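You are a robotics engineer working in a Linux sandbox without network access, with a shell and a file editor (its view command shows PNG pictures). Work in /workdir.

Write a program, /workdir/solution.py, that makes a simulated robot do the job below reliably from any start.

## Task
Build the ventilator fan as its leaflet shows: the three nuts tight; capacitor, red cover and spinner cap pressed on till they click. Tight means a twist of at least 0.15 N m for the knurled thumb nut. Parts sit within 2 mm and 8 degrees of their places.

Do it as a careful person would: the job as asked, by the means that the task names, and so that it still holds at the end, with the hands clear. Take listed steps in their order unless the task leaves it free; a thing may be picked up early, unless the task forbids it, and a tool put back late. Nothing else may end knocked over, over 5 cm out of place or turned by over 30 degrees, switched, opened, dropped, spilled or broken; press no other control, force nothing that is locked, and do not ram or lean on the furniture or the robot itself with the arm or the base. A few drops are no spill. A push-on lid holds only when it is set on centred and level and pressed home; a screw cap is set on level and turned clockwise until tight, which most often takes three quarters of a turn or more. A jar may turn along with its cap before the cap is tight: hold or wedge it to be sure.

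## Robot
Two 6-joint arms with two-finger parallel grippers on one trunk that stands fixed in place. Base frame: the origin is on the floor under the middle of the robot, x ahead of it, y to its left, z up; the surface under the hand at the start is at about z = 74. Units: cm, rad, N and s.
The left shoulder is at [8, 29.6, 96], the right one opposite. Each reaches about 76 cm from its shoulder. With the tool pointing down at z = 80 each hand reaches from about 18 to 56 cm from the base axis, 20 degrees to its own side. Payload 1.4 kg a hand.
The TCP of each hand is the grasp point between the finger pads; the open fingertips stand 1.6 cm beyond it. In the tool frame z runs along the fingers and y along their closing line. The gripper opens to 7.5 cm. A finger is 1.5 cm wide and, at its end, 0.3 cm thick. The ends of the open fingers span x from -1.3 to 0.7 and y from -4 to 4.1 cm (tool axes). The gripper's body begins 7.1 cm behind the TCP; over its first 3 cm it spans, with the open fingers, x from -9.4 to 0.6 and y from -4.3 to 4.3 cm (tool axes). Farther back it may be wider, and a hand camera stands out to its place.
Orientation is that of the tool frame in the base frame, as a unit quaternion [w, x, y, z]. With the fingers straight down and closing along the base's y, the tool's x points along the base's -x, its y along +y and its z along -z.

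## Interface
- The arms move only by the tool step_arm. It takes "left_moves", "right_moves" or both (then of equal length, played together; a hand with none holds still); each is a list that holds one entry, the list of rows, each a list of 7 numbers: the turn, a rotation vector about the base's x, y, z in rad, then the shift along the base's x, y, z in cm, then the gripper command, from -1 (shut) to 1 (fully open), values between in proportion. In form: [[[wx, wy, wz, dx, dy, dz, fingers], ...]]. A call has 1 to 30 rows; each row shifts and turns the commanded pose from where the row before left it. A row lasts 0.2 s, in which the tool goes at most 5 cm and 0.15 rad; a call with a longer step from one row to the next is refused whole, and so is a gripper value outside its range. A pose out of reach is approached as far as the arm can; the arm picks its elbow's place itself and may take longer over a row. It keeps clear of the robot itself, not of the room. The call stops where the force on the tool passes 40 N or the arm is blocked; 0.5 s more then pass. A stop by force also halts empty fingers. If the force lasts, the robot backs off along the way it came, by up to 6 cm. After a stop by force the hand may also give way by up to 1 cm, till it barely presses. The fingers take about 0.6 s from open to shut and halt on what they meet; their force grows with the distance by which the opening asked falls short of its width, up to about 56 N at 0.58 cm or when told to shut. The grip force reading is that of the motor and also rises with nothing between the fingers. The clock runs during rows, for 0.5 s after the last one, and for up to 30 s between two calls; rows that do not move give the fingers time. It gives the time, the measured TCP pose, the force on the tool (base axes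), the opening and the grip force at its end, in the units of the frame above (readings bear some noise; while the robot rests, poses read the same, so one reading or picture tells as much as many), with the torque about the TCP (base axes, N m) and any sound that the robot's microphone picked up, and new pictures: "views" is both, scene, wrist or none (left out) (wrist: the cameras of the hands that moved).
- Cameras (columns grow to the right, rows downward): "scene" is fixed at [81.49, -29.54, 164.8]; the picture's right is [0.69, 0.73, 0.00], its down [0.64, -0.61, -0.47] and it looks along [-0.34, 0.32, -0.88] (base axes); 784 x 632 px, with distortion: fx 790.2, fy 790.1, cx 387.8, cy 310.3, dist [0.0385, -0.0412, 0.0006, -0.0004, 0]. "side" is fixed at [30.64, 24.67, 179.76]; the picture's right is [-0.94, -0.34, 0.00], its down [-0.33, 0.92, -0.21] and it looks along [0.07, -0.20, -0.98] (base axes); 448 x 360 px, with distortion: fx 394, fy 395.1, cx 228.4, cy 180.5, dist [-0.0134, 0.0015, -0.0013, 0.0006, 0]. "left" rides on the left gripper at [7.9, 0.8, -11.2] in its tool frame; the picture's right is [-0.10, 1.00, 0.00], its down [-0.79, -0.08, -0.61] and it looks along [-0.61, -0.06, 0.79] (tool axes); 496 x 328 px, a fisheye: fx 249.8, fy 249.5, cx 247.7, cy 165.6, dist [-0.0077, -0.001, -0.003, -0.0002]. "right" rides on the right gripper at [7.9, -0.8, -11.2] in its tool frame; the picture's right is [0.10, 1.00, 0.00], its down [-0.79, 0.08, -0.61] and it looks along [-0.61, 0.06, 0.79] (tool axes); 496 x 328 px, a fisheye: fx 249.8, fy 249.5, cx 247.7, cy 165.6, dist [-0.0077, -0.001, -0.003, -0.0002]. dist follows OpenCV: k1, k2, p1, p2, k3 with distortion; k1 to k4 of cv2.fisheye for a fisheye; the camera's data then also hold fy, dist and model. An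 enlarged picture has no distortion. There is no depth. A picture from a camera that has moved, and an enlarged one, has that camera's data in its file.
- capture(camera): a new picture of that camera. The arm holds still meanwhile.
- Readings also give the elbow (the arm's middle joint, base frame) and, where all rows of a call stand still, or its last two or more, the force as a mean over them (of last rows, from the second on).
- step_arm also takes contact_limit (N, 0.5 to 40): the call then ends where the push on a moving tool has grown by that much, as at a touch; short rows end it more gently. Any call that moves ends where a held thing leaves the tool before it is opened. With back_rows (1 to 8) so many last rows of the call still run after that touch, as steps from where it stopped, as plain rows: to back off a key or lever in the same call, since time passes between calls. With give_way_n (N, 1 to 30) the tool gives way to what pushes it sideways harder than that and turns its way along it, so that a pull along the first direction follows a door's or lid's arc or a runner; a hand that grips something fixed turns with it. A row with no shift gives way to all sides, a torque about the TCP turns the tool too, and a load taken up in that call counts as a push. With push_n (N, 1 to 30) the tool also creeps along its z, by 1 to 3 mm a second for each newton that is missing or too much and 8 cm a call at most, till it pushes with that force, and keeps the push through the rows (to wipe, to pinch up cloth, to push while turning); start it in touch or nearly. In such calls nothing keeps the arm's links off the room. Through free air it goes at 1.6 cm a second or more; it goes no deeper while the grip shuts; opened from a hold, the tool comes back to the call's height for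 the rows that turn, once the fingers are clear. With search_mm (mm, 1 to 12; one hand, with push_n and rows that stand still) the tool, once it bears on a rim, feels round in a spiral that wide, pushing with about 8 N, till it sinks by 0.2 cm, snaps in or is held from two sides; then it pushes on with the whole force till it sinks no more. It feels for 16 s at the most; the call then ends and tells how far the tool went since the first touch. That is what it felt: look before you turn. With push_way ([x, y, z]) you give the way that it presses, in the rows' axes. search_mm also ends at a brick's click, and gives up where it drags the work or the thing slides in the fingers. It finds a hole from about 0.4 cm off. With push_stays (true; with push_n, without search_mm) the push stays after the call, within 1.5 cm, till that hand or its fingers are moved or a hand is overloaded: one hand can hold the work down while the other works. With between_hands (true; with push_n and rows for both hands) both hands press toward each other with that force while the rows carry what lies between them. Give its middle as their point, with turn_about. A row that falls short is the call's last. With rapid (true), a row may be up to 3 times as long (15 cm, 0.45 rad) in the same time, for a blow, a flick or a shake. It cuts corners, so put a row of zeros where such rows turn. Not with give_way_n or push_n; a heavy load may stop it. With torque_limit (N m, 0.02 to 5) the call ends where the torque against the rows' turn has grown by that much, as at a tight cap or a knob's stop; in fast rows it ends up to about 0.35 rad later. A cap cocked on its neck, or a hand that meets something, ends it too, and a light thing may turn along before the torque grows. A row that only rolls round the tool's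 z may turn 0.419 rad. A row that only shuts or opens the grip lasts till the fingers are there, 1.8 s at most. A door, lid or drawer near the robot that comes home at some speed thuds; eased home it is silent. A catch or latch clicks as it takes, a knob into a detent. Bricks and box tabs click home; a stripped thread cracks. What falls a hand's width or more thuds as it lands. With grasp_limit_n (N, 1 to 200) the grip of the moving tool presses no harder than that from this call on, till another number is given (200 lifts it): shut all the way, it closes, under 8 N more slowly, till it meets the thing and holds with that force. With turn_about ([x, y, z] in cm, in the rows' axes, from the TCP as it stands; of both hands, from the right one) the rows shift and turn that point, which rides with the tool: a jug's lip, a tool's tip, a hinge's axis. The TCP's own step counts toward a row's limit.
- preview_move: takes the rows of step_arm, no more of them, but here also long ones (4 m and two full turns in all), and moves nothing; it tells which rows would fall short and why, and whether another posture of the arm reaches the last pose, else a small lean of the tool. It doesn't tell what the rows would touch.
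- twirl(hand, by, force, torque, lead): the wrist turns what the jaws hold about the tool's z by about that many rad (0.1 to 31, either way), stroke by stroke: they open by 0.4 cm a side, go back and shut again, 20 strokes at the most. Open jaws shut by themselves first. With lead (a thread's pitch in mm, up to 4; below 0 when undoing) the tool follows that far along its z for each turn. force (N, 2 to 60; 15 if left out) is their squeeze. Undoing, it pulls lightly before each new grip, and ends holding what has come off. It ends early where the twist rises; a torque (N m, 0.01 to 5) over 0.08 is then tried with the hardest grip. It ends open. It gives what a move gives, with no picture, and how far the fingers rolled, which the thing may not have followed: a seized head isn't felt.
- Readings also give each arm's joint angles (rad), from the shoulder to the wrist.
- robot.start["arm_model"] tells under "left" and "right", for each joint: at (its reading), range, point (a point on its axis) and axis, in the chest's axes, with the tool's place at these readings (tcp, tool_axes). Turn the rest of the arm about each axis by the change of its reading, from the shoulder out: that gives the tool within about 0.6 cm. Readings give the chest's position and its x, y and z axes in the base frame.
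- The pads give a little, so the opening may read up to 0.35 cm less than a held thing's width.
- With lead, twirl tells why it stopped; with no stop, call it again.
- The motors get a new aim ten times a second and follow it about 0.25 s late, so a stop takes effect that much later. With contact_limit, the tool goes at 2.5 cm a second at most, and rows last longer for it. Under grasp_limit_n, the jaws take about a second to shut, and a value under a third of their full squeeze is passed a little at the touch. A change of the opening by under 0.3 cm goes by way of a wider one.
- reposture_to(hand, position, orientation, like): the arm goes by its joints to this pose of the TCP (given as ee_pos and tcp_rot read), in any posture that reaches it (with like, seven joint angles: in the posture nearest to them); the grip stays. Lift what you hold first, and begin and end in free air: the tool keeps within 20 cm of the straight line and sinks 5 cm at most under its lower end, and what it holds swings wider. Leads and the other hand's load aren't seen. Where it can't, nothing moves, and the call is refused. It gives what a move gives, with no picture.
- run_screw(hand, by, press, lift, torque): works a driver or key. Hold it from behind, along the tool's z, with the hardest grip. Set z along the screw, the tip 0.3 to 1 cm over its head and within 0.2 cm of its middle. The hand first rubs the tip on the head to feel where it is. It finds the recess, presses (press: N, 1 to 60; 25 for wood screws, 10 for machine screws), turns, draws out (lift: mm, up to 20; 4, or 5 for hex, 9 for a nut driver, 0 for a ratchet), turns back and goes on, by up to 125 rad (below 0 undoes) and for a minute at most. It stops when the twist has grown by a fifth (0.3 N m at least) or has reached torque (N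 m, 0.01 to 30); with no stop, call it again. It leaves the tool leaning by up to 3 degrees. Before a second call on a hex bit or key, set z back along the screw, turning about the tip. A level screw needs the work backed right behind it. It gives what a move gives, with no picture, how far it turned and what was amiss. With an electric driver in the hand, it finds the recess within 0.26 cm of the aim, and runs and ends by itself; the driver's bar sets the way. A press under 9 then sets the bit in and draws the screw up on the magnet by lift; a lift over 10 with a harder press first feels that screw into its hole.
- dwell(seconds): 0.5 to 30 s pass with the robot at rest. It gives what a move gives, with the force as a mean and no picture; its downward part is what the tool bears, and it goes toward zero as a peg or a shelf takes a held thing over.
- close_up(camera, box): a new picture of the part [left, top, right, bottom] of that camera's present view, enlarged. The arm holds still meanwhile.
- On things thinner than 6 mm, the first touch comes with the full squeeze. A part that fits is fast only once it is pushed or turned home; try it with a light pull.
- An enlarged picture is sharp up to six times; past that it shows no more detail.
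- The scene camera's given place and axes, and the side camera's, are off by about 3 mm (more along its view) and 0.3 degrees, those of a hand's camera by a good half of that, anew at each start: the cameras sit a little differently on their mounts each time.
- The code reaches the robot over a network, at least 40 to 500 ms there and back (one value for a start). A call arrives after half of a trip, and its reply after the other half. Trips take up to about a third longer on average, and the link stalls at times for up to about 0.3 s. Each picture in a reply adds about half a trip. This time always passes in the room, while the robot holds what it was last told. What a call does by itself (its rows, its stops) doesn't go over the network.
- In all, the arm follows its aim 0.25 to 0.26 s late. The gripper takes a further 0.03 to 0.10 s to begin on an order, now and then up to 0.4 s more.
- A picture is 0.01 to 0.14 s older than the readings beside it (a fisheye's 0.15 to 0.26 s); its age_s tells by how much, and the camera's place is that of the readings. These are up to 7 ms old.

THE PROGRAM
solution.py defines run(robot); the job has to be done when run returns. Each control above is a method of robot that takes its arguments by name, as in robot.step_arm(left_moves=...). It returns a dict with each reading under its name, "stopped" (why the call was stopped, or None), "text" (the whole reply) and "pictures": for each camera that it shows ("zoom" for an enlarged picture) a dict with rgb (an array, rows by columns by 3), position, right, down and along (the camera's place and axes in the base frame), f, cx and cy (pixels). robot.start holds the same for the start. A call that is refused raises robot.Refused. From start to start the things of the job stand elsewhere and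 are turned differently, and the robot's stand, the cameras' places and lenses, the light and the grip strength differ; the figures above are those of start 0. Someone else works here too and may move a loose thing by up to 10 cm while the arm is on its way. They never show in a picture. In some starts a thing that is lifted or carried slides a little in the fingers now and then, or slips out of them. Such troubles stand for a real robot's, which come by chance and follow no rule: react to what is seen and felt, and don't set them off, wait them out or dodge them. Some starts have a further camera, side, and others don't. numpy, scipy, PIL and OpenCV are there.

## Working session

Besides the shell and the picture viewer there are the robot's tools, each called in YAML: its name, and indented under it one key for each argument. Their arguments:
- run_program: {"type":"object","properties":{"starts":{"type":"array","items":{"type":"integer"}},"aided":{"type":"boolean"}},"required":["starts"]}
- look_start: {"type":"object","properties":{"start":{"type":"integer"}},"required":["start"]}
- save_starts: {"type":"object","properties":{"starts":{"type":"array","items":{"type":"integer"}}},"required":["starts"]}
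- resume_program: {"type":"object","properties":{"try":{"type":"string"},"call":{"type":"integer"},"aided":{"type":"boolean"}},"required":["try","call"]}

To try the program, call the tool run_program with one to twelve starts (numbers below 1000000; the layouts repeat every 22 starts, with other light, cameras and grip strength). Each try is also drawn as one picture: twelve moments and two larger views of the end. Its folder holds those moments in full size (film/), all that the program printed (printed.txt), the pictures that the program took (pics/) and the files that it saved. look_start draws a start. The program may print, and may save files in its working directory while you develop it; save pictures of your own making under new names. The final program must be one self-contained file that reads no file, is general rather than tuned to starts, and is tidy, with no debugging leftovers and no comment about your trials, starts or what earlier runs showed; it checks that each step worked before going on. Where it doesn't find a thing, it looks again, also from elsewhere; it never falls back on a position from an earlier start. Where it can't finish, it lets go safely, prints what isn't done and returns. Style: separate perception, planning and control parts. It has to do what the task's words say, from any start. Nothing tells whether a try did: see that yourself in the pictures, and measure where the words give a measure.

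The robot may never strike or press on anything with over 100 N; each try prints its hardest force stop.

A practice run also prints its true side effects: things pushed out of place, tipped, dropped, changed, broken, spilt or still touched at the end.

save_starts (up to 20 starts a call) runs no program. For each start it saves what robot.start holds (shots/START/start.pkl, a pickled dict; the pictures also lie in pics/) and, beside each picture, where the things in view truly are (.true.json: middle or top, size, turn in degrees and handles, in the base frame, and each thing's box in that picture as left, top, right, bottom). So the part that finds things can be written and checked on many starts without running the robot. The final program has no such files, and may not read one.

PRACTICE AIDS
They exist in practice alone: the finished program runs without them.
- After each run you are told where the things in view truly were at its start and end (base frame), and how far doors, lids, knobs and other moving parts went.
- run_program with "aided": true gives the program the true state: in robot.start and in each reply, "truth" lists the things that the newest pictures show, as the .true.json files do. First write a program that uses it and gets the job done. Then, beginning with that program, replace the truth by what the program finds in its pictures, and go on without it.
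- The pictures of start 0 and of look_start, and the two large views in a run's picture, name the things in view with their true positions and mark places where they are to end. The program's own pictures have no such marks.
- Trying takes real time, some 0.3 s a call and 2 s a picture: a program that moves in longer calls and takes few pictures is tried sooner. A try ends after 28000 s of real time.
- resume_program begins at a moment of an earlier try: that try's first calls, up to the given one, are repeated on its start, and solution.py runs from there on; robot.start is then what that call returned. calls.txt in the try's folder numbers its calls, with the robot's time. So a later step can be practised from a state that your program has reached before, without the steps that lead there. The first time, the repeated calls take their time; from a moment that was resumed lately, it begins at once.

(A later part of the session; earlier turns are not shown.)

```bash
cd /workdir; cat src/d_parts.py src/e_fitting.py
```

```text
# ======================================================================================
# Models: the fan's parts. Each has its origin in the middle of its underside
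# ======================================================================================

STUDS = [4.8 * np.array([np.cos(a), np.sin(a)]) for a in np.radians([-90, 30, 150])]
CLIP, HOLDER = (-6.2, -4.8), (5.8, -5.2)


def sleeve(bore, radius, low, high, colour, x=0.0, y=0.0, chamfer=0.0, **options):
    profile = [(bore, low), (radius, low), (radius, high), (bore, high)]
    if chamfer:
        profile[2:] = [(radius, high), (bore + chamfer, high), (bore, high - chamfer)]
    return Lathe(profile, colour, x, y, **options)


def ears(low, high, bore, colour):
    solids = []
    for x, y in STUDS:
        solids.append(sleeve(bore, 0.75, low, high, colour, x, y))
        solids.append(Box((1.2, 1.1, high - low), (0.8 * x, 0.8 * y, (low + high) / 2), colour,
                          np.arctan2(y, x), weight=0))
    return solids


class Kind:
    """What all things of one sort share.

    period is the turn about z after which they look the same (0 for any turn). bands are the places
    for the fingers: the width there, and from which height to which.
    """

    def __init__(self, name, solids, period=0.0, bands=(), two_ended=False):
        self.name, self.solids, self.period, self.bands, self.two_ended = name, solids, period, bands, two_ended
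        self.outline = Body(solids).outline()
        self.height, self.radius = self.outline[:, 2].max(), norm(self.outline[:, :2]).max()
        self.middle = EZ * self.height / 2
        self.cloud = np.vstack([solid.cloud() for solid in solids])


FRAME = Kind("frame", [
    Box((17, 15, 0.4), (0, 0, 0.2), "plate", bevel=0.08),
    Box((5.0, 1.6, 0.01), (0, 5.8, 0.405), "white"),
    Lathe([(2.75, 0.4), (3.35, 0.4), (3.35, 2.5), (3.1, 2.5), (3.02, 2.42), (3.02, 2.1), (2.75, 2.1)], "grey",
          blind=[0]),
    sleeve(1.55, 2.75, 0.4, 0.6, "grey", blind=[0, 1]),
    Lathe([(1.21, 0.4), (1.55, 0.4), (1.55, 1.43), (1.29, 1.43), (1.21, 1.35)], "grey", blind=[0, 1]),
    sleeve(0.58, 1.21, 0.4, 0.9, "grey", blind=[0, 1]),
    sleeve(1.28, 1.53, 0.4, 1.77, "black", *CLIP, chamfer=0.13),
    Box((3.18, 2.19, 0.95), (*HOLDER, 0.875), "brown", bevel=0.03),
    Box((2.47, 1.28, 0.01), (*HOLDER, 1.355), "brown"),
    *ears(0.4, 1.1, 0.0, "grey"),
    *(Lathe([(0, 1.1), (0.21, 1.1), (0.21, 6.45), (0.1, 6.6), (0, 6.6)], "steel", *stud) for stud in STUDS),
], 2 * np.pi, [(6.7, 0.9, 2.5)])
BOARD = Kind("board", [
    Box((27.05, 16.25, 1.2), (0, 0, 0.6), "wood", bevel=0.1),
    sleeve(0.48, 1.58, 1.2, 2.05, "brown", 10.5),
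    *(sleeve(0, 0.2, 1.2, 2.7, "steel", 5.1, y) for y in (-5.4, 0, 5.4)),
    *(sleeve(0, 0.22, 1.2, 1.7, "steel", *at) for at in ((-5.7, -5.4), (-5.7, 0), (-5.7, 5.4), (-0.3, 5.4))),
], 2 * np.pi)
CAPACITOR = Kind("capacitor", [
    Lathe([(0, 0), (1.25, 0), (1.25, 4.8), (1.05, 5.0), (0, 5.0)], "white"),
], bands=[(2.5, 1.8, 4.8)])
FUSE = Kind("fuse carrier", [Box((2.4, 1.2, 2.0), (0, 0, 1.0), "white", bevel=0.1)], np.pi, [((2.4, 1.2), 0.9, 2.0)])
COVER = Kind("red cover", [Box((3.8, 2.84, 3.1), (0, 0, 1.55), "red", bevel=0.26)], np.pi, [((3.8, 2.84), 1.0, 2.9)])
TUBE = Kind("tube", [sleeve(0.27, 0.6, 0, 4.0, "black", chamfer=0.08)], bands=[(1.2, 1.5, 4.0)], two_ended=True)
BEARING = Kind("bearing", [
    Lathe([(0.42, 0), (0.6, 0), (0.95, 0), (1.2, 0), (1.2, 0.75), (1.15, 0.8), (0.95, 0.8), (0.6, 0.8), (0.47, 0.8),
           (0.42, 0.75)], ["steel", "red", "steel", "steel", "steel", "steel", "red", "steel", "steel", "steel"]),
], bands=[(2.4, 0.2, 0.8)], two_ended=True)
STATOR = Kind("stator", [
    sleeve(1.75, 3.0, 0.75, 3.05, "iron"),
    Lathe([(1.9, 3.05), (2.6, 3.05), (2.61, 3.44), (2.5, 3.7), (2.25, 3.8), (2.0, 3.7), (1.89, 3.44)], "copper",
          smooth=range(7), blind=[0, 1]),
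    sleeve(1.9, 2.6, 0, 0.75, "copper", weight=0),
], bands=[(6.0, 1.5, 3.05)])
ROTOR = Kind("rotor", [
    sleeve(0, 0.39, 0, 1.5, "steel", blind=[2]),
    sleeve(0, 1.63, 1.5, 3.65, "steel"),
    sleeve(0, 0.39, 3.65, 6.6, "steel"),
    Lathe([(0, 6.6), (0.29, 6.6), (0.29, 9.9), (0.2, 10), (0, 10)], "steel"),
], bands=[(0.78, 4.8, 6.5), (0.58, 7.0, 9.8)])
SPACER = Kind("nylon spacer", [sleeve(0.42, 0.75, 0, 1.0, "white", chamfer=0.06)], bands=[(1.5, 0.25, 1.0)],
              two_ended=True)
SHIELD = Kind("end shield", [
    sleeve(1.2, 3.35, 0, 1.57, "grey", blind=[0, 3]),
    sleeve(0.57, 1.58, 1.57, 2.75, "grey", blind=[0]),
    *ears(1.25, 1.6, 0.28, "grey"),
], 2 * np.pi / 3, [(3.16, 1.8, 2.75)])
NUT = Kind("nut", [
    Lathe([(0.26, 0), (0.7, 0), (0.7, 0.42), (1.09, 0.42), (1.09, 1.4), (0.26, 1.4)], "brass"),
], bands=[(2.2, 0.45, 1.4)])
COLLAR = Kind("collar", [sleeve(0.315, 0.9, 0, 0.9, "orange", chamfer=0.05)], bands=[(1.8, 0.2, 0.9)], two_ended=True)
BLADE = [(1.3, -0.58, 0.25), (3.73, -1.73, 0.25), (4.95, -2.12, 0.25), (5.83, -1.6, 0.25), (6.2, 0, 0.7),
         (5.83, 1.6, 1.15), (4.95, 2.12, 1.15), (3.73, 1.73, 1.15), (1.3, 0.58, 1.15)]
PROPELLER = Kind("propeller", [
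    Lathe([(0.31, 0), (1.49, 0), (1.49, 2.12), (1.41, 2.2), (0.31, 2.2)], "teal"),
    *(Sheet(carry(upright(0, 0, 0, k * 2 * np.pi / 5), BLADE), "teal") for k in range(5)),
], 2 * np.pi / 5, [(3.0, 1.35, 2.2)])
CAP = Kind("spinner cap", [
    Lathe([(0, 0), (1.1, 0), (1.1, 1.1), (0.89, 1.55), (0.18, 1.98), (0, 1.98)], "white", smooth=[2, 3, 4]),
], bands=[(2.2, 0.25, 1.1)])


class Thing(Body):
    """One thing in the room. error is how far off its place may be."""

    def __init__(self, kind, at, error=0.4):
        super().__init__(kind.solids, at)
        self.kind, self.error = kind, error

    @property
    def middle(self):
        return carry(self.at, self.kind.middle)

    @property
    def tilt(self):
        return angle_between(self.at[:3, 2], EZ)

    def outline(self):
        return carry(self.at, self.kind.outline)


# ======================================================================================
# Perception: pictures, and models fitted to their edges
# ======================================================================================

class View:
    """An undistorted picture and the pose of its camera (x right, y down, z along the view)."""

    def __init__(self, picture, at=None):
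        self.rgb, self.f = picture["rgb"], picture["f"]
        self.centre = np.array([picture["cx"], picture["cy"]])
        self.size = np.array(self.rgb.shape[1::-1])
        self.at = camera_pose(picture) if at is None else at
        self.tensors = {}

    @property
    def eye(self):
        return self.at[:3, 3]

    def project(self, points):
        local = (np.asarray(points, float) - self.eye) @ self.at[:3, :3]
        return self.f * local[..., :2] / np.maximum(local[..., 2:], 1e-3) + self.centre

    def rays(self, pixels):
        flat = (np.asarray(pixels, float) - self.centre) / self.f
        return unit(flat @ self.at[:3, :2].T + self.at[:3, 2])

    def at_height(self, pixels, z):
        rays = self.rays(pixels)
        return self.eye + rays * ((z - self.eye[2]) / rays[..., 2:])

    def shows(self, pixels, margin=3):
        return ((pixels >= margin) & (pixels < self.size - 1 - margin)).all(-1)

    def scale(self, point):
        """Pixels for each cm at a point."""
        return self.f / max((point - self.eye) @ self.at[:3, 2], 1.0)

    def tensor(self, blur):
        """The structure tensor of the colour gradients, and the brightness around."""
        if blur not in self.tensors:
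            image = cv2.GaussianBlur(self.rgb.astype(np.float32), (0, 0), blur)
            grey = cv2.transform(image, np.full((1, 3), 1 / 3))
            image = cv2.transform(image, 1.8 * np.eye(3) - 0.8 / 3)
            gx, gy = (cv2.Sobel(image, cv2.CV_32F, *d, scale=blur / 8) for d in ((1, 0), (0, 1)))
            products = [cv2.transform(p, np.full((1, 3), 1 / 3)) for p in (gx * gx, gx * gy, gy * gy)]
            self.tensors[blur] = cv2.merge(products + [cv2.GaussianBlur(grey, (0, 0), 2 * blur) + 24])
        return self.tensors[blur]

    def edge_strength(self, pixels, normals, blur):
        """The step in colour across the normals, and its worth from 0 to 1.

        pixels has one row of places for each normal.
        """
        pixels = pixels.astype(np.float32)
        xx, xy, yy, level = cv2.split(cv2.remap(self.tensor(blur), pixels, None, cv2.INTER_LINEAR))
        nx, ny = normals.astype(np.float32).T[..., None]
        across = xx * nx * nx + 2 * xy * nx * ny + yy * ny * ny
        step = np.sqrt(np.maximum(across - 4 * (xx + yy - across), 0))
        return step, step / (step + 0.07 * level + 1e-6)


def camera_pose(picture):
    axes = np.column_stack([picture["right"], picture["down"], picture["along"]])
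    return pose(Rotation.from_matrix(axes).as_matrix(), picture["position"])


class Edges:
    """Points on the edges of a body that one view shows, in the body's own frame."""

    def __init__(self, view, body, others=(), pitch=6.0):
        self.view = view
        spacing = pitch / view.scale(body.at[:3, 3])
        eye = carry(inverse(body.at), view.eye)
        found = [edge for solid in body.solids for edge in solid.edges(eye, spacing)]
        points, tangents, weights = (np.concatenate(column) for column in zip(*found))
        keep = weights > 0
        points, tangents, weights = points[keep], tangents[keep], weights[keep]
        world = carry(body.at, points)
        rays, lengths = unit(world - view.eye), norm(world - view.eye)
        keep = body.cast(view.eye, rays)[0] > lengths - 0.12
        whole = weights[keep].sum()
        keep &= view.shows(view.project(world))
        for other in others:
            keep[keep] = other.cast(view.eye, rays[keep])[0] > lengths[keep] - 0.12
        self.points, self.tangents, self.weights = points[keep], tangents[keep], weights[keep]
        self.share = self.weights.sum() / max(whole, 1e-9)

    def in_picture(self, at):
        world = carry(at, self.points)
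        pixels = self.view.project(world)
        along = unit(self.view.project(world + 0.01 * self.tangents @ at[:3, :3].T) - pixels)
        return world, pixels, along[:, ::-1] * [1, -1]

    def match(self, at, reach):
        """For each point the offset to the likeliest edge along its normal, and that edge's worth."""
        world, pixels, normals = self.in_picture(at)
        blur = 0.9 if reach < 5 else 1.6
        stride = max(1.0, reach / 8)
        offsets = np.arange(-int(2 * reach / stride) - 1, int(2 * reach / stride) + 2) * stride
        step, worth = self.view.edge_strength(pixels[:, None] + offsets[:, None] * normals[:, None], normals, blur)
        before, here, after = step[:, :-2], step[:, 1:-1], step[:, 2:]
        worth = worth[:, 1:-1] * ((here >= before) & (here > after))
        best = (worth * np.exp(-0.5 * (offsets[1:-1] / reach) ** 2)).argmax(1)
        pick = np.arange(len(best)), best
        bend = np.minimum(before[pick] - 2 * here[pick] + after[pick], -1e-9)
        fraction = np.clip(0.5 * (before[pick] - after[pick]) / bend, -0.5, 0.5)
        return world, normals, offsets[1:-1][best] + stride * fraction, worth[pick]

    def score(self, at, tolerance=1.5):
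        """From 0 to 1: how well the picture bears the edges out."""
        if not len(self.points):
            return 0.0
        _, _, offsets, worth = self.match(at, tolerance)
        return float((self.weights * worth * np.exp(-0.5 * (offsets / tolerance) ** 2)).sum() / self.weights.sum())

    def best_shifts(self, at, reach, count=1):
        """The shifts in the picture, up to reach pixels, at which the edges fit best."""
        _, pixels, normals = self.in_picture(at)
        some = slice(None, None, max(1, len(pixels) // 160))
        pixels, normals, weights = pixels[some], normals[some], self.weights[some]
        steps = np.arange(-int(reach / 3), int(reach / 3) + 1) * 3.0
        shifts = np.stack(np.meshgrid(steps, steps), -1).reshape(-1, 2)
        scores = weights @ self.view.edge_strength(pixels[:, None] + shifts, normals, 1.6)[1] / weights.sum()
        found = []
        for _ in range(count):
            best = scores.argmax()
            found.append((scores[best], shifts[best]))
            scores[norm(shifts - shifts[best]) < 8] = -1
        return found


class Fit:
    def __init__(self, at, score, share, spread):
        self.at, self.score, self.share, self.spread = at, score, share, spread


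def fit_pose(views, body, prior, spread, others=(), reach=8.0):
    """Moves a body till its edges lie on those of the pictures, staying as near the prior as its spread asks."""
    at, stiffness = body.at, np.linalg.inv(spread)
    system = stiffness
    reaches = [r for r in reach * 0.7 ** np.arange(12) if r > 1.6] + [1.5, 1.5]
    for step, radius in enumerate(reaches):
        if step in (0, len(reaches) // 2):
            edges = [Edges(view, Body(body.solids, at), others) for view in views]
            edges = [e for e in edges if len(e.points) > 5]
            if not edges:
                return Fit(at, 0.0, 0.0, spread)
        rows, offsets, weights = [], [], []
        for e in edges:
            world, normals, offset, worth = e.match(at, radius)
            local = (world - e.view.eye) @ e.view.at[:3, :3]
            depth = local[:, 2:]
            slope = np.hstack([normals, -(normals * local[:, :2]).sum(1, keepdims=True) / depth])
            slope = slope * e.view.f / depth @ e.view.at[:3, :3].T
            rows.append(np.hstack([slope, np.cross(world - at[:3, 3], slope)]))
            offsets.append(offset)
            weights.append(e.weights * worth ** 2)
        rows, offsets, weights = np.vstack(rows), np.concatenate(offsets), np.concatenate(weights)
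        away, move = offset_between(prior, at), np.zeros(6)
        for _ in range(4):
            trust = weights / (1 + ((offsets - rows @ move) / (0.6 * radius)) ** 2) ** 2 / (2 + radius ** 2)
            system = rows.T * trust @ rows + stiffness
            move = np.linalg.solve(system, rows.T @ (trust * offsets) - stiffness @ away)
        at = nudged(at, move)
    total = sum(e.weights.sum() for e in edges)
    score = sum(e.score(at) * e.weights.sum() for e in edges) / total
    return Fit(at, score, max(e.share for e in edges), np.linalg.inv(system))


def search_pose(views, body, spread, others=(), tries=3):
    """As fit_pose, for a body that may appear many pixels off in the first view."""
    view, prior = views[0], body.at
    edges = Edges(view, body, others)
    if len(edges.points) < 8:
        return Fit(prior, 0.0, 0.0, spread)
    middle = carry(prior, edges.points.mean(0))
    slopes = np.hstack([np.eye(3), np.cross(np.eye(3), middle - prior[:3, 3]).T])
    slopes = np.column_stack([view.project(middle + 0.01 * step) - view.project(middle) for step in slopes.T]) / 0.01
    in_picture = slopes @ spread @ slopes.T
    reach = np.clip(3 * np.sqrt(np.linalg.eigvalsh(in_picture)[-1]), 9, 130)
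    fits = []
    for _, shift in edges.best_shifts(prior, reach, tries):
        start = nudged(prior, spread @ slopes.T @ np.linalg.solve(in_picture, shift))
        fits.append(fit_pose(views, Body(body.solids, start), prior, spread, others))
    return max(fits, key=lambda fit: fit.score * min(1, fit.share / edges.share))
```

```bash
cd /workdir; cat src/f_calibration.py src/h_planning.py
```

```text
# ======================================================================================
# Perception: where a hand truly is
# ======================================================================================

class Calibration:
    """Learns from the hand's pictures how the true hand lies off its readings (a Kalman filter).

    The state: joint offsets, sag of the level joints, the base's error, the camera mount's error,
    and the error in the pose of the thing last seen.
    """

    OFFSETS, SAG, BASE, MOUNT, THING = slice(0, 6), slice(6, 9), slice(9, 15), slice(15, 21), slice(21, 27)

    def __init__(self, linkage, mount):
        self.linkage, self.mount = linkage, mount
        self.state = np.zeros(27)
        self.state[self.SAG] = 0.002
        self.spread = np.diag(np.square([0.05] * 6 + [0.0015] * 3 + [0.3, 0.3, 0.1] + [0.002] * 3
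                                        + [0.15] * 3 + [0.003] * 3 + [1] * 6))
        self.last_seen = None

    def _bent(self, q, state):
        return state[self.OFFSETS] + np.r_[0, state[self.SAG] * self.linkage.loads(q), 0, 0]

    def _stand(self, state):
        return nudged(pose(None, self.linkage.base), state[self.BASE]) @ pose(None, -self.linkage.base)

    def tool(self, q, state=None):
        state = self.state if state is None else state
        return self._stand(state) @ self.linkage.tool(q + self._bent(q, state))

    def lens(self, state=None):
        """The camera's pose in the tool's frame."""
        return nudged(self.mount, (self.state if state is None else state)[self.MOUNT])

    def readings(self, tool, margin=0.02):
        """The joint readings at which the true tool has a pose; None if it is out of reach."""
        true = self.linkage.joints(inverse(self._stand(self.state)) @ tool)
        if true is None or limit_margin(true) < margin:
            return None
        q = true - self._bent(true - self.state[self.OFFSETS], self.state)
        return q if limit_margin(q) >= margin else None

    def _as_seen(self, q, state):
        """The last seen thing's pose from the camera."""
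        return inverse(self.tool(q, state) @ self.lens(state)) @ nudged(self.last_seen, state[self.THING])

    def _slopes(self, q, state, camera):
        here = camera @ self._as_seen(q, state)
        return here, np.column_stack([offset_between(here, camera @ self._as_seen(q, state + 1e-5 * step)) / 1e-5
                                      for step in np.eye(len(state))])

    def regard(self, at, spread):
        """Makes a thing the subject of the next pictures."""
        self.last_seen, self.state[self.THING] = at, 0
        self.spread[self.THING], self.spread[:, self.THING] = 0, 0
        self.spread[self.THING, self.THING] = spread

    def expect(self, q, noise):
        """The camera's pose, where the subject should appear, and the spread of that."""
        camera = self.tool(q) @ self.lens()
        here, slopes = self._slopes(q, self.state, camera)
        return camera, here, slopes @ self.spread @ slopes.T + noise

    def learn(self, q, camera, fit, noise):
        """Takes in where the subject did appear, and gives its pose."""
        state = self.state
        for _ in range(3):
            here, slopes = self._slopes(q, state, camera)
            expected = slopes @ self.spread @ slopes.T + noise
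            gain = self.spread @ slopes.T @ np.linalg.inv(expected)
            state = self.state + gain @ (offset_between(here, fit.at) + slopes @ (state - self.state))
        kept = np.eye(len(state)) - gain @ slopes
        self.state, self.spread = state, kept @ self.spread @ kept.T + gain @ (noise + fit.spread) @ gain.T
        return nudged(self.last_seen, state[self.THING])


def resting_spread(thing):
    """How a thing at rest may lie off its pose."""
    error, spin = thing.error, 0.3 * thing.error if thing.kind.period else 1e-3
    if thing.tilt < 0.1:
        return spread_of([error, error, 0.06], [0.002, 0.002, spin / max(1, thing.kind.radius / 2)])
    pivot = thing.middle - thing.at[:3, 3]
    if abs(thing.tilt - np.pi / 2) < 0.1:
        return spread_of([error, error, 0.08], [0.02, 0.02, 0.15], pivot=pivot)
    return spread_of([error, error, 0.25], 0.2, pivot=pivot)


def model_noise(thing, eye):
    """The error that a model's own flaws leave in a fitted pose."""
    sight = thing.middle - eye
    flaw = 0.015 / max(thing.kind.radius, thing.kind.height / 3)
    return spread_of([0.02, 0.02, flaw * norm(sight)], flaw, rot(swing(EZ, unit(sight))), thing.middle - thing.at[:3, 3])


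def locate(calibration, shot, thing, opening, others, again=False):
    """Corrects a thing's pose, and the calibration, from a hand's picture. It tells whether the thing is there."""
    picture, q = shot
    if not again:
        calibration.regard(thing.at, resting_spread(thing))
    noise = model_noise(thing, picture["position"]) + again * spread_of(0.06, 0.002)
    camera, expected, spread = calibration.expect(q, noise)
    others = [gripper_body(calibration.tool(q), opening), *others]
    fit = search_pose([View(picture, camera)], Body(thing.solids, expected), spread, others)
    offset = offset_between(expected, fit.at)
    if fit.score < 0.3 or fit.share < 0.2 or offset @ np.linalg.solve(spread, offset) > 40:
        return False
    thing.at, thing.error = calibration.learn(q, camera, fit, noise), 0.25
    return True


def locate_held(calibration, shot, thing, hold, opening, others):
    """The tool's pose in the frame of the thing that it holds; None if the picture does not show it."""
    picture, q = shot
    tool = calibration.tool(q)
    expected = tool @ inverse(hold)
    pinch = carry(tool, EZ) - expected[:3, 3]
    spread = spread_of([0.15, 0.1, 0.15], [0.01, 0.06, 0.01], tool[:3, :3], pinch)
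    fit = search_pose([View(picture, tool @ calibration.lens())], Body(thing.solids, expected), spread,
                      [gripper_body(tool, opening), *others])
    return inverse(fit.at) @ tool if fit.score > 0.25 else None


# ======================================================================================
# Planning: clearances, grips, free spots and routes
# ======================================================================================

class Room:
    """The things on the table, and the bounds of the table itself."""

    def __init__(self):
        self.things = []
        self.near, self.left = 20.0, 40.0

    def of_kind(self, kind):
        return [thing for thing in self.things if thing.kind is kind]

    def without(self, *things):
        return [thing for thing in self.things if thing not in things]

    def support(self, place):
        """The height of the table or the board under a place."""
        for board in self.of_kind(BOARD):
            if (np.abs(carry(inverse(board.at), [*place[:2], 0])[:2]) < board.solids[0].half[:2]).all():
                return TABLE + 2 * board.solids[0].half[2]
        return TABLE

    def bounds_clearance(self, points):
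        x, y, z = points.T
        return min((z - TABLE).min(), (self.left - y).min(), np.maximum(x - self.near, z - TABLE - 14).min())


def clearance(body, corners, things):
    """How far a body with these corners stays from some things; exact up to about 2 cm."""
    low, high = corners.min(0) - 2, corners.max(0) + 2
    least, clouds = 2.0, []
    for thing in things:
        size = thing.kind.radius + thing.kind.height / 2
        if (thing.middle + size > low).all() and (thing.middle - size < high).all():
            cloud = carry(thing.at, thing.kind.cloud)
            clouds.append(cloud[((cloud > low) & (cloud < high)).all(1)])
            if thing.kind.radius > 2.5:
                least = min(least, thing.distance(corners).min())
    if clouds and len(points := np.vstack(clouds)):
        least = min(least, body.distance(points).min())
    return least


def hand_clearance(room, tool, opening, things):
    """The hand's least distance from the things, and that from the table and its bounds."""
    hand = Body(finger_solids(round(10 * opening)) + PALM + CAMERA_MOUNT, tool)
    corners = hand.outline()
    return clearance(hand, corners, things), room.bounds_clearance(corners)


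def load_clearance(room, kind, at, things):
    corners = carry(at, kind.outline)
    return min(clearance(Body(kind.solids, at), corners, things), room.bounds_clearance(corners))


def flipped(thing):
    return thing.at @ turned(np.eye(4), np.pi * EX, thing.kind.middle)


class Grip:
    """A way to hold a thing: hold is the tool's pose in the thing's frame at the pose start."""

    def __init__(self, start, hold, width, lean):
        self.start, self.hold, self.width, self.lean = start, hold, width, lean
        self.opening = min(width + 1.6, WIDEST)

    @property
    def tool(self):
        return self.start @ self.hold


def closing_lines(at, width):
    """The level lines along which the fingers can close on a band, in its thing's frame, and the widths."""
    up = at[2, :3]
    if not np.isscalar(width):
        return [(sign * line, w) for line, w in zip((EX, EY), width) for sign in (1, -1) if abs(line @ up) < 0.35]
    if abs(up[2]) > 0.98:
        return [(rot([0, 0, angle])[:, 1], width) for angle in np.radians(np.arange(0, 360, 10))]
    return [(sign * unit(np.cross(EZ, up)), width) for sign in (1, -1)]


def grips(room, thing):
    """Ways to hold a thing. Their lean is the tilt that the tool has when the thing is upright."""
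    starts = [thing.at] + [flipped(thing)] * thing.kind.two_ended
    floor = min(thing.outline()[:, 2].min(), room.support(thing.middle))
    for at, (band, low, high) in itertools.product(starts, thing.kind.bands):
        for (line, width), lean in itertools.product(closing_lines(at, band), np.radians(np.arange(-55, 56, 5))):
            turn = tool_turn(np.arctan2(-line[0], line[1]), lean)
            sine, _, cosine = -(at[:3, :3] @ turn)[2]
            if cosine < 0.55:
                continue
            depth = np.clip((high - low) / 2, 0.25, 0.9)
            height = min(low + depth * np.cos(lean) + 0.58 * abs(np.sin(lean)), high - 0.15)
            room_below = carry(at, EZ * height)[2] - floor - 0.17
            depth = min(depth, (room_below - 0.58 * abs(sine)) / cosine)
            yield Grip(at, pose(turn, EZ * height - turn[:, 2] * (FINGERTIP - depth)), width, lean)


def awkwardness(arm, tools):
    """A cost for how near its limits an arm comes at some poses; None if one is out of reach."""
    worst = 0.0
    for tool in tools:
        q = arm.calibration.readings(tool)
        if q is None:
            return None
        worst = max(worst, 0.25 * abs(q[5]) + 0.4 * abs(q[4] - np.pi / 2) + 2 * max(0, 0.7 - q[2])
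                    + 4 * max(0, 0.1 - limit_margin(q)))
    return worst


def backed_off(tool, distance):
    return shifted(tool, -distance * tool[:3, 2])


def crowding(room, tools, opening, things, least=0.05):
    """A cost for how near the hand comes to things at some poses; None if it meets one."""
    worst = 0.0
    for tool in tools:
        from_things, from_bounds = hand_clearance(room, tool, opening, things)
        if from_things < least or from_bounds < 0.05:
            return None
        worst = max(worst, 3 * max(0, 0.7 - from_things))
    return worst


def cheapest(options, surcharge, patience=60):
    """The best of some (cost, option) pairs once a further cost, dear to work out, is added."""
    best, best_cost, tried = None, np.inf, 0
    for cost, option in sorted(options, key=lambda pair: pair[0]):
        if cost >= best_cost or tried > patience:
            break
        extra = surcharge(option)
        tried += best is not None
        if extra is not None and cost + extra < best_cost:
            best, best_cost = option, cost + extra
    return best, best_cost


def best_grip(room, arm, thing, allowed):
    """The best grip with which an arm can lift a thing, and its cost. allowed gives a grip's own cost or None."""
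    others, options = room.without(thing), []
    for grip in grips(room, thing):
        cost = awkwardness(arm, [grip.tool, shifted(grip.tool, 1.5 * EZ), backed_off(grip.tool, 4)])
        if cost is not None and (own := allowed(grip)) is not None:
            options.append((cost + own, grip))

    def surcharge(grip):
        if hand_clearance(room, grip.tool, grip.width + 0.4, [thing])[0] < 0:
            return None
        for spare, extra in ((1.6, 0.0), (1.0, 0.4), (0.6, 1.0)):
            grip.opening = min(grip.width + spare, WIDEST)
            cost = crowding(room, [grip.tool, backed_off(grip.tool, 1.5), backed_off(grip.tool, 3)], grip.opening, others)
            if cost is not None:
                return cost + extra
        return None

    return cheapest(options, surcharge)


def best_release(room, arm, hold, width, places, rise, things):
    """The best of some places for a held thing, reached from so far above, and its cost."""
    options = []
    for place in places:
        tools = [shifted(place @ hold, EZ * height) for height in (0, rise / 2, rise)]
        cost = awkwardness(arm, tools + [shifted(tools[0], -0.7 * EZ)])
        if cost is not None:
            options.append((cost, (place, tools)))
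    best, cost = cheapest(options, lambda option: crowding(room, option[1], width + 0.6, things), 20)
    return best and best[0], cost


def turns_of(at, period):
    return [at @ upright(0, 0, 0, angle) for angle in np.arange(0, 2 * np.pi - 0.01, period or np.radians(10))]


def free_spots(room, thing, keep_clear=()):
    """Places on the table with room round them, each with how much room it has."""
    x, y = np.meshgrid(np.arange(room.near + 6, 50, 2.0), np.arange(-42, room.left - 7, 2.0))
    spots = np.stack([x.ravel(), y.ravel(), np.full(x.size, TABLE + 0.3)], 1)
    gaps = np.full(len(spots), 9.0)
    for other in [*room.without(thing), *keep_clear]:
        gaps = np.minimum(gaps, footprint_distance(other, spots) - thing.kind.radius)
    return [(spot[:2], gap) for spot, gap in zip(spots, gaps) if gap > 1.5]


def footprint_distance(thing, points):
    corners = thing.outline()[:, :2]
    planes = ConvexHull(corners).equations
    return (points[:, :2] @ planes[:, :2].T + planes[:, 2]).max(1)


def raised(arm, tool, height):
    """Joint readings for the tool lifted to a height, and drawn in as far as that takes."""
    tool = shifted(tool, EZ * max(0, height - tool[2, 3]))
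    inward = unit((arm.linkage.base - tool[:3, 3]) * [1, 1, 0])
    for pull in sorted(range(-12, 25), key=abs):
        q = arm.calibration.readings(shifted(tool, inward * pull))
        if q is not None:
            return q
    return None


def route(room, arm, goal):
    """Joint readings along the lowest way to the goal's on which the hand and its load stay clear."""
    things = room.without(arm.load)

    def gap(q):
        tool = arm.calibration.tool(q)
        least = min(hand_clearance(room, tool, arm.opening, things))
        if arm.load:
            least = min(least, load_clearance(room, arm.load.kind, tool @ inverse(arm.hold), things))
        return least

    ends = [(arm.linkage.tool(q)[:3, 3], gap(q)) for q in (arm.q, goal)]
    best, best_shortfall = [arm.q, goal], np.inf
    for height in (0, 80, 84, 88, 92, 96, 100):
        vias = [raised(arm, arm.calibration.tool(q), height) for q in (arm.q, goal)]
        path = [arm.q] + [q for q in vias if q is not None] + [goal]
        shortfall = 0.0
        for q in strung(np.array(path), 0.04):
            place = arm.linkage.tool(q)[:3, 3]
            wanted = min(1.8, *(free - 0.15 + 0.3 * norm((place - end)[:2]) for end, free in ends))
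            shortfall = max(shortfall, wanted - gap(q))
            if shortfall >= best_shortfall:
                break
        if shortfall < best_shortfall:
            best, best_shortfall = path, shortfall
        if shortfall <= 0:
            break
    return best
```

```bash
cd /workdir; cat src/i_arm.py src/j_job.py; cat dev/trace.py dev/exp.py dev/lib.py dev/data.py
```

```text
# ======================================================================================
# Control: one arm
# ======================================================================================

NUDGE = np.array([1.0] * 3 + [0.05] * 3)


class Setback(Exception):
    """A step did not go as planned; it may be tried again."""


class Link:
    """The robot and its newest readings."""

    def __init__(self, robot):
        self.robot, self.readings = robot, dict(robot.start)

    def call(self, control, **arguments):
        try:
            reply = getattr(self.robot, control)(**arguments)
        except self.robot.Refused as refusal:
            raise Setback(f"the robot refused {control}: {refusal}") from refusal
        self.readings.update(reply)
        return reply

    def close_up(self, camera, box):
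        return self.call("close_up", camera=camera, box=[int(round(side)) for side in box])["pictures"]["zoom"]


def box_round(pixels, size, margin, aspect=1.0):
    """A box inside a picture of that size, round some pixels, not enlarged more than is sharp."""
    low, high = np.clip([pixels.min(0) - margin, pixels.max(0) + margin], 0, size)
    width = np.clip(max((high - low) * [1, aspect]), size[0] / 6, min(size[0], size[1] * aspect))
    extent = np.array([width, width / aspect])
    corner = np.clip((low + high - extent) / 2, 0, size - extent)
    return [*corner, *(corner + extent)]


class Arm:
    """Moves one hand. Poses of the tool are true ones, as the calibration tells them."""

    def __init__(self, link, side):
        self.link, self.side = link, side
        self.linkage = Linkage(side, link.readings["chest position"])
        self.optics = link.robot.start["pictures"][side]
        self.aim = self.linkage.tool(self.q)
        self.calibration = Calibration(self.linkage, inverse(self.aim) @ camera_pose(self.optics))
        self.fingers = 1.0
        self.load, self.hold = None, None

    def reading(self, name):
        return self.link.readings[f"{self.side}_{name}"]

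    @property
    def q(self):
        return np.delete(self.reading("joint angles"), 2)

    @property
    def tool(self):
        return self.calibration.tool(self.q)

    @property
    def opening(self):
        return self.reading("gripper_width")

    def send(self, rows, **options):
        """Plays rows of shifts and turns. It gives why the arm was stopped, if it was."""
        for first in range(0, len(rows), 30):
            moves = [[*map(float, row[3:]), *map(float, row[:3]), self.fingers] for row in rows[first:first + 30]]
            stopped = self.link.call("step_arm", **{f"{self.side}_moves": [moves]}, **options)["stopped"]
            if stopped or "push_n" in options:
                self.aim = self.linkage.tool(self.q)
            if stopped:
                return stopped
        return None

    def play(self, joints, rest=0, **options):
        aims = [self.aim] + [self.linkage.tool(q) for q in joints]
        self.aim = aims[-1]
        return self.send([offset_between(a, b) for a, b in itertools.pairwise(aims)] + [np.zeros(6)] * rest, **options)

    def follow(self, path, speed=18.0):
        """Goes through some joint readings, starting and ending gently."""
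        fine = np.vstack([strung(np.array(path), 0.02), path[-1]])
        tools = [self.linkage.tool(q) for q in fine]
        steps = np.array([offset_between(a, b) for a, b in itertools.pairwise(tools)])
        times = np.r_[0, np.cumsum(np.maximum(norm(steps[:, :3]) / speed, norm(steps[:, 3:]) / 0.65) + 1e-9)]
        count = int(times[-1] / 0.2) + 3
        pace = np.minimum(np.minimum(np.arange(count), np.arange(count)[::-1]) * 0.4 + 0.25, 1)
        at_times = np.cumsum(pace) / pace.sum() * times[-1]
        self.aim = tools[0]
        joints = np.column_stack([np.interp(at_times, times, column) for column in fine.T])
        if stopped := self.play(joints, rest=1):
            raise Setback(f"the {self.side} arm was stopped on its way: {stopped}")

    def glide(self, goal, speed=5.0, rest=0, **options):
        """Goes straight to a pose. It gives why the arm was stopped, if it was."""
        start = self.calibration.tool(self.linkage.joints(self.aim))
        offset = offset_between(start, goal)
        count = int(max(norm(offset[:3]) / (0.2 * speed), norm(offset[3:]) / 0.1)) + 1
        joints = [self.calibration.readings(nudged(start, offset * (k + 1) / count), -0.1) for k in range(count)]
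        if any(q is None for q in joints):
            raise Setback(f"the {self.side} arm cannot reach that far")
        return self.play(joints, rest, **options)

    def settle(self, goal, across=0.07, along=0.12, tries=6):
        """Makes up for the joints' lag till the fingertips are at a pose. It gives what is left."""
        self.glide(goal, rest=1)
        for attempt in range(tries + 1):
            error = offset_between(self.tool, goal)
            if attempt == tries or norm(error[:2]) < across and abs(error[2]) < along and norm(error[3:]) < 0.015:
                return error
            self.send([np.clip(0.7 * error, -NUDGE, NUDGE)])

    def set_fingers(self, opening, **options):
        self.fingers = float(np.clip(2 * opening / WIDEST - 1, -1, 1))
        self.send([np.zeros(6)] * 2, **options)

    def picture_of(self, points, margin=1.0):
        """A picture round some points, and the joint readings when it was taken."""
        camera = self.tool @ self.calibration.lens()
        local = carry(inverse(camera), points)
        across = norm(local[:, :2])
        pixels = local[:, :2] * (np.arctan2(across, local[:, 2]) / across)[:, None] * self.optics["f"]
        pixels += [self.optics["cx"], self.optics["cy"]]
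        size = np.array(self.optics["rgb"].shape[1::-1])
        picture = self.link.close_up(self.side, box_round(pixels, size, margin * self.optics["f"] / norm(local.mean(0))))
        q = self.linkage.joints(camera_pose(picture) @ inverse(self.calibration.mount))
        return picture, self.q if q is None else q


# ======================================================================================
# Control: the job
# ======================================================================================

PARKED = {"left": np.array([0.0, -0.45, 1.9, 1.5, 1.571, 0]), "right": np.array([0.6, -0.45, 1.9, 1.5, 1.571, 0])}


class Step:
    """A part's place on the frame. mouth is its height when it first meets what guides it in."""

    def __init__(self, kind, place, mouth, period=0.0, lean=0.0, short=0.0, on_shaft=False, clicks=False):
        self.kind, self.place, self.lead = kind, pose(None, place), mouth - place[2]
        self.period, self.lean, self.short, self.on_shaft, self.clicks = period, lean, short, on_shaft, clicks
        self.thing = None


def leaflet():
    return [
        Step(CAPACITOR, (*CLIP, 0.4), 1.77, clicks=True),
        Step(FUSE, (*HOLDER, 0.6), 1.35, np.pi),
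        Step(COVER, (*HOLDER, 0.4), 2.6, np.pi, clicks=True),
        *(Step(TUBE, (*stud, 1.1), 6.6) for stud in STUDS),
        Step(BEARING, (0, 0, 0.9), 1.43, short=0.35),
        Step(STATOR, (0, 0, 1.35), 2.5),
        Step(ROTOR, (0, 0, 0.6), 3.65, lean=0.8),
        Step(SPACER, (0, 0, 4.3), 10.6, short=0.3, on_shaft=True),
        Step(BEARING, (0, 0, 5.3), 10.6, on_shaft=True),
        Step(SHIELD, (0, 0, 3.85), 9.0, 2 * np.pi / 3),
        *(Step(NUT, (*stud, 5.45), 6.6) for stud in STUDS),
        Step(COLLAR, (0, 0, 7.2), 10.6, on_shaft=True),
        Step(PROPELLER, (0, 0, 8.1), 10.6, on_shaft=True),
        Step(CAP, (0, 0, 10.3), 10.6, on_shaft=True, clicks=True),
    ]


class Job:
    def __init__(self, robot):
        self.link = Link(robot)
        self.arms = [Arm(self.link, side) for side in SIDES]
        self.room, self.steps = Room(), leaflet()

    @property
    def frame(self):
        return self.room.of_kind(FRAME)[0]

    # ---- Moving about

    def park(self, arm):
        if np.abs(arm.q - PARKED[arm.side]).max() > 0.1:
            arm.follow(route(self.room, arm, PARKED[arm.side]))

    def travel(self, arm, tool):
        for other in self.arms:
            if other is not arm:
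                self.park(other)
        goal = arm.calibration.readings(tool, 0)
        if goal is None:
            raise Setback(f"the {arm.side} arm cannot reach that far")
        arm.follow(route(self.room, arm, goal))

    # ---- Looking with a hand

    def in_view(self, arm, *besides):
        if arm.load:
            arm.load.at = arm.tool @ inverse(arm.hold)
        return [thing for thing in self.room.without(*besides) if norm(thing.middle - arm.tool[:3, 3]) < 30]

    def look_at(self, arm, thing, again=False):
        shot = arm.picture_of(thing.outline(), 0.5 + 2 * thing.error)
        return locate(arm.calibration, shot, thing, arm.opening, self.in_view(arm, thing), again)

    def look_at_load(self, arm):
        others = self.in_view(arm, arm.load)
        hold = locate_held(arm.calibration, arm.picture_of(arm.load.outline(), 0.6), arm.load, arm.hold, arm.opening, others)
        if hold is None:
            raise Setback(f"the {arm.load.kind.name} does not lie right in the fingers")
        arm.hold = hold

    def calibrate(self, arm):
        """Looks at the frame from several sides."""
        way = self.frame.middle - arm.linkage.base
        bearing, seen = np.arctan2(way[1], way[0]), 0
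        for swerve, tilt, distance in ((0, 0.1, 32), (1.1, 0, 28), (-1.1, 0, 28), (0, 0.6, 30)):
            for pull in range(0, 30, 2):
                turn = tool_turn(bearing + swerve, tilt)
                tool = pose(turn, self.frame.at[:3, 3] - turn @ ([-0.35 * distance, 0, 0.94 * distance] + arm.calibration.lens()[:3, 3]))
                tool = shifted(tool, -pull * unit(way * [1, 1, 0]) + EZ * max(0, 89 - tool[2, 3]))
                if arm.calibration.readings(tool, 0.08) is not None:
                    self.travel(arm, tool)
                    self.frame.error = 0.4 if seen else 1.5
                    seen += self.look_at(arm, self.frame, again=seen > 0)
                    break
        if not seen:
            raise Setback("the hand does not see the frame")

    # ---- Taking and putting down

    def take(self, arm, thing, allowed):
        """Looks at a thing from near by, grips it and lifts it."""
        for _ in range(3):
            grip, _ = best_grip(self.room, arm, thing, allowed)
            if grip is None:
                raise Setback(f"no grip on the {thing.kind.name}")
            back = 2.5
            while back < 12 and hand_clearance(self.room, backed_off(grip.tool, back), 0, [thing])[0] < 1.2:
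                back += 0.5
            arm.fingers = 2 * grip.opening / WIDEST - 1
            self.travel(arm, backed_off(grip.tool, back))
            if not self.look_at(arm, thing):
                raise Setback(f"the {thing.kind.name} is not where it was")
            grip, _ = best_grip(self.room, arm, thing, allowed)
            if grip and norm(offset_between(arm.tool, backed_off(grip.tool, back)) * [1, 1, 1, 5, 5, 5]) < 2:
                break
        else:
            raise Setback(f"no steady grip on the {thing.kind.name}")
        arm.fingers = 2 * grip.opening / WIDEST - 1
        arm.settle(backed_off(grip.tool, back - 0.8), 0.15, 0.3, 2)
        arm.glide(backed_off(grip.tool, 0.6))
        arm.settle(grip.tool, 0.08, 0.08)
        tool = arm.tool
        arm.set_fingers(0)
        if abs(arm.opening - grip.width + 0.1) > 0.35:
            arm.set_fingers(grip.opening)
            arm.glide(backed_off(grip.tool, back))
            raise Setback(f"the fingers missed the {thing.kind.name}")
        arm.load, arm.hold = thing, inverse(grip.start) @ tool
        arm.hold[:3, 3] -= arm.hold[:3, 1] * (arm.hold[:3, 1] @ arm.hold[:3, 3])
        arm.glide(shifted(tool, 1.5 * EZ), rest=1)
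        self.look_at_load(arm)

    def let_go(self, arm, spare=0.7):
        thing, tool = arm.load, arm.tool
        thing.at, arm.load = tool @ inverse(arm.hold), None
        arm.set_fingers(arm.opening + spare)
        back = 1.5
        while back < 9 and hand_clearance(self.room, backed_off(tool, back), 0, [thing])[0] < 1.0:
            back += 0.5
        arm.glide(backed_off(tool, back), rest=1)

    def put_down(self, arm, place):
        thing = arm.load
        self.travel(arm, shifted(place @ arm.hold, 1.5 * EZ))
        self.look_at_load(arm)
        arm.glide(shifted(place @ arm.hold, 0.5 * EZ))
        arm.settle(shifted(place @ arm.hold, -0.05 * EZ), 0.2, 0.12, 3)
        self.let_go(arm, 1.0)
        thing.at, thing.error = place, 0.25
        if not self.look_at(arm, thing):
            raise Setback(f"the {thing.kind.name} did not stay where it was put")

    def lean_cost(self, step):
        return lambda grip: abs(grip.lean) if -0.01 < grip.lean < step.lean + 0.01 else None

    def bring_near(self, thing):
        arm = min(self.arms, key=lambda arm: norm(thing.middle - arm.linkage.base))
        self.take(arm, thing, lambda grip: abs(grip.lean))
        spots = sorted(free_spots(self.room, thing), key=lambda spot: abs(norm(spot[0] - arm.linkage.base[:2]) - 36) * 0.1 - min(spot[1], 5) + 0.05 * norm(spot[0] - self.frame.middle[:2]))
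        for spot, _ in spots[:20]:
            place, _ = best_release(self.room, arm, arm.hold, arm.opening, turns_of(upright(*spot, TABLE), 0), 1.5, self.room.without(thing))
            if place is not None:
                return self.put_down(arm, place)
        raise Setback("no free spot")

    def fetch(self, step):
        """Gets a part into a hand in a way that suits its place."""
        fitted = [other.thing for other in self.steps]
        for _ in range(4):
            loose = [thing for thing in self.room.of_kind(step.kind) if thing not in fitted]
            options = [(best_grip(self.room, arm, thing, self.lean_cost(step))[1], arm, thing) for arm in self.arms for thing in loose]
            cost, arm, thing = min(options, key=lambda option: option[0])
            if np.isfinite(cost):
                self.take(arm, thing, self.lean_cost(step))
                return arm
            self.bring_near(loose[0])
        raise Setback("cannot fetch")

    def line_up(self, arm, step):
        """Brings the held part just over its place. It gives that place in the frame's own axes."""
        thing = arm.load
        places = [shifted(self.frame.at @ at, step.short * EZ) for at in turns_of(step.place, step.period)]
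        place, _ = best_release(self.room, arm, arm.hold, arm.opening, places, step.lead + 1.5, self.room.without(thing))
        if place is None:
            raise Setback(f"no way to set the {thing.kind.name} in")
        place = inverse(self.frame.at) @ shifted(place, -step.short * EZ)
        self.travel(arm, shifted(self.frame.at @ place @ arm.hold, (step.lead + 1.5) * EZ))
        for height in (0.6, 0.25):
            self.look_at_load(arm)
            if not self.look_at(arm, self.frame):
                raise Setback("the frame is not where it was")
            arm.settle(shifted(self.frame.at @ place @ arm.hold, (step.lead + height) * EZ), 0.07, 0.15)
        return place


# dev only: tracing and recording
import pickle,time,os,json
np.set_printoptions(precision=2,suppress=True,linewidth=220,legacy='1.25')
_log=open('trace.txt','w');_depth=[0];_link=[None];_fits=open('fits.pkl','wb');_n=[0]
def say(*a):
    t=_link[0].readings['t'] if _link[0] else 0
    print('%d %.0f'%(_n[0],t),' '*_depth[0]+' '.join(str(x) for x in a),file=_log,flush=True)
def _fmt(x):
    if isinstance(x,Thing): return '%s%s'%(x.kind.name.split()[-1],np.round(x.at[:3,3],1))+(' T%d'%np.degrees(x.tilt) if x.tilt>.1 else '')
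    if isinstance(x,Arm): return x.side[0].upper()
    if isinstance(x,np.ndarray): return str(x[:3,3] if x.shape==(4,4) else x) if x.size<=16 else '..'
    if type(x).__name__=='Step': return 'step:'+x.kind.name
    if isinstance(x,(float,np.floating)): return '%.2f'%x
    if isinstance(x,(int,str,bool,np.bool_)) or x is None: return str(x)
    return ''
def traced(owner,name,enter=True):
    f=getattr(owner,name)
    def g(self,*a,**k):
        if enter: say(name,*map(_fmt,a))
        _depth[0]+=1
        try: r=f(self,*a,**k)
        except Setback as e:
            if not getattr(e,'said',0): say('SETBACK',e);e.said=1
            raise
        finally: _depth[0]-=1
        if not enter: say(name,*map(_fmt,a),'->',_fmt(r))
        return r
    setattr(owner,name,g)
_call=Link.call;_rec=open('replies.pkl','wb')
def _recorded(self,control,**k):
    _link[0]=self;r=_call(self,control,**k);_n[0]+=1
    pickle.dump((control,k,{**r,'pictures':{c:{a:b for a,b in p.items() if a!='rgb'} for c,p in r.get('pictures',{}).items()}}),_rec);_rec.flush()
    extra=[l for l in r['text'].split('\n') if not l.startswith(('t:','left','right','chest'))] if control not in('close_up','capture') else []
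    if extra or r.get('stopped'): say('!!',control,r.get('stopped'),*extra)
    return r
Link.call=_recorded
_search=search_pose
def search_pose(views,body,spread,others=(),*a,**k):
    f=_search(views,body,spread,others,*a,**k);d=offset_between(body.at,f.at)
    name=[v.name for v in globals().values() if isinstance(v,Kind) and v.solids is body.solids]
    say('fit',*name,'s%.2f sh%.2f'%(f.score,f.share),'d',d[:3],np.round(np.degrees(d[3:]),1),'chi%.0f'%(d@np.linalg.solve(spread,d)))
    nm=lambda o:o.kind.name if isinstance(o,Thing) else round(20*o.solids[1].corners[:,1].min())
    pickle.dump(dict(n=_n[0],name=name,cam=views[0].at,f=views[0].f,c=views[0].centre,prior=body.at,spread=spread,at=f.at,score=f.score,others=[(nm(o),o.at) for o in others]),_fits);_fits.flush()
    return f
for _m in 'calibrate take put_down bring_near fetch line_up let_go'.split(): traced(Job,_m)
traced(Arm,'settle',False)
KINDS={'frame':FRAME,'tube':TUBE,'bearing':BEARING,'stator':STATOR,'rotor':ROTOR,'spacer':SPACER,'shield':SHIELD,'collar':COLLAR,'propeller':PROPELLER,'carrier':FUSE,'nut':NUT}
def truth(job,kind,near):
    r=job.link.call('capture',camera='scene') if 0 else job.link.readings
    c=[t for t in r.get('truth',[]) if KINDS.get(t['name'].split()[-1]) is kind]
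    if c:
        t=min(c,key=lambda t:norm(np.array(t['centre'])-near));say('TRUE',kind.name,t['centre'],t['foot_top_z'],t['yaw'],'tilt',t['tilt'])
def run(robot):
    job=Job(robot);room=job.room;room.left=50
    room.things=[Thing(KINDS[t['name'].split()[-1]],upright(*t['centre'][:2],t['foot_top_z'][0],np.radians(t['yaw']))) for t in robot.start['truth']]
    sc=View(pickle.load(open('/workdir/shots/0/start.pkl','rb'))['pictures']['scene'])
    room.things+=[Thing(BOARD,upright(52.3,26,74)),Thing(CAPACITOR,upright(*sc.at_height([473,112],76.5)[:2],74)),Thing(CAP,upright(*sc.at_height([631,233],75)[:2],74)),Thing(COVER,upright(*sc.at_height([175,422],75.6)[:2],74,0))]
    cover=room.things[-1];job.park(job.arms[1]);s2=View(robot.start['pictures']['scene']);v=View(job.link.close_up('scene',box_round(s2.project(cover.outline()),s2.size,20,784/632)))
    cover.at=max((_search([v],Body(COVER.solids,cover.at@upright(0,0,0,a)),spread_of([.4,.4,.05],[.003,.003,.2])) for a in np.arange(10)*.314),key=lambda f:f.score).at
    L,R=job.arms
    for arm in job.arms: job.calibrate(arm)
    job.take(L,job.frame,lambda g:abs(g.lean) if g.lean>-.01 else None)
    job.put_down(L,upright(36.5,-.2,74,-np.pi/2));truth(job,FRAME,0)
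    for step in job.steps[:int(os.environ.get('N',12))]:
        try:
            arm=job.fetch(step);thing=arm.load;place=job.line_up(arm,step)
            goal=lambda h:shifted(job.frame.at@place@arm.hold,h*EZ)
            def state(tag): say(tag,'part in frame',carry(inverse(job.frame.at),(arm.tool@inverse(arm.hold))[:3,3])-place[:3,3],'F',arm.reading('ft_force'),'w',arm.opening)
            state('over');h=step.lead
            while h>step.short-.29:
                h=max(h-(.5 if h>step.lead-.9 or h<1.6 else 1.5),step.short-.3);arm.glide(goal(h),2);state('h=%.1f'%h)
                if (arm.tool@inverse(arm.hold))[2,3]-74-place[2,3]>max(h,step.short)+.45:
                    arm.send([np.zeros(6)]*3,push_n=8,search_mm=4,push_way=[0,0,-1]);state('searched');h=min(h,(arm.tool@inverse(arm.hold))[2,3]-74-place[2,3])
            job.look_at_load(arm);state('seen')
            if step.clicks:
                for F in (10,25): arm.send([np.zeros(6)]*8,push_n=F);state('push%d'%F)
                job.look_at_load(arm);state('seen')
            job.let_go(arm);step.thing=thing;thing.at=job.frame.at@place
            shot=arm.picture_of(thing.outline(),.6);truth(job,step.kind,thing.middle)
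            f=search_pose([View(shot[0],arm.calibration.tool(shot[1])@arm.calibration.lens())],thing,spread_of([.05,.05,.3],[.02,.02,.02]),[gripper_body(arm.tool,arm.opening)]+job.in_view(arm,thing))
        except Setback as e:
            print(e);break
    for arm in job.arms: job.park(arm)
import glob,sys
sys.path.insert(0,'/workdir/dev')
for _f in sorted(glob.glob('/workdir/src/*.py')): exec(compile(open(_f).read(),_f,'exec'))
from data import *
import json,time,os
np.set_printoptions(precision=2,suppress=True,linewidth=170,legacy='1.25')
KINDS={'frame':FRAME,'tube':TUBE,'bearing':BEARING,'stator':STATOR,'rotor':ROTOR,'spacer':SPACER,'shield':SHIELD,'collar':COLLAR,'propeller':PROPELLER,'carrier':FUSE,'nut':NUT}
def true_things(tr):
    return [Thing(KINDS[t['name'].split()[-1]],upright(*t['centre'][:2],t['foot_top_z'][0],np.radians(t['yaw']))) for t in tr if t['name'].split()[-1] in KINDS]
def shot(st): return json.load(open(f'/workdir/shots/{st%22}/pics/000_scene.true.json'))['things']
def draw(view,bodies,others=(),crop=True,up=2):
    im=cv2.resize(view.rgb,None,fx=up,fy=up,interpolation=cv2.INTER_CUBIC) if up!=1 else view.rgb.copy();allp=[]
    for b in bodies:
        e=Edges(view,b,others);_,px,_=e.in_picture(b.at);allp.append(px)
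        for p,w in zip(px,e.weights): cv2.circle(im,tuple(np.round(((p+.5)*up-.5)*16).astype(int).tolist()),12,(0,255,0) if w>.6 else (255,0,255),-1,cv2.LINE_AA,4)
    px=np.vstack(allp) if allp else []
    if crop and len(px):
        c=(px.min(0)+px.max(0))/2*up;h=((px.max(0)-px.min(0)).max()/2+15)*up
        im=cv2.getRectSubPix(im,(int(2*h),int(2*h)),tuple(c))
    return im
import pickle,cv2,numpy as np
def load(run):
    L=pickle.load(open(f'/workdir/runs/{run}/log.pkl','rb'))
    for e in L:
        e['pic']['rgb']=cv2.imdecode(e['pic'].pop('png'),1)[...,::-1].copy()
    return L
def sheet(ims,name,cols=3,size=None,labels=None):
    ims=[np.ascontiguousarray(i) for i in ims]
    if size: ims=[cv2.resize(i,(size,int(size*i.shape[0]/i.shape[1])),interpolation=cv2.INTER_AREA if size<i.shape[1] else cv2.INTER_CUBIC) for i in ims]
    H=max(i.shape[0] for i in ims);W=max(i.shape[1] for i in ims)
    rows=(len(ims)+cols-1)//cols;out=np.zeros((H*rows,W*cols,3),np.uint8)
    for k,i in enumerate(ims):
        if i.ndim==2: i=np.dstack([i]*3)
        i=i.copy()
        if labels: cv2.putText(i,str(labels[k]),(4,16),0,.5,(255,255,0),1,cv2.LINE_AA)
        out[k//cols*H:k//cols*H+i.shape[0],k%cols*W:k%cols*W+i.shape[1]]=i
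    cv2.imwrite('/workdir/v/'+name+'.jpg',out[...,::-1],[1,92])
```

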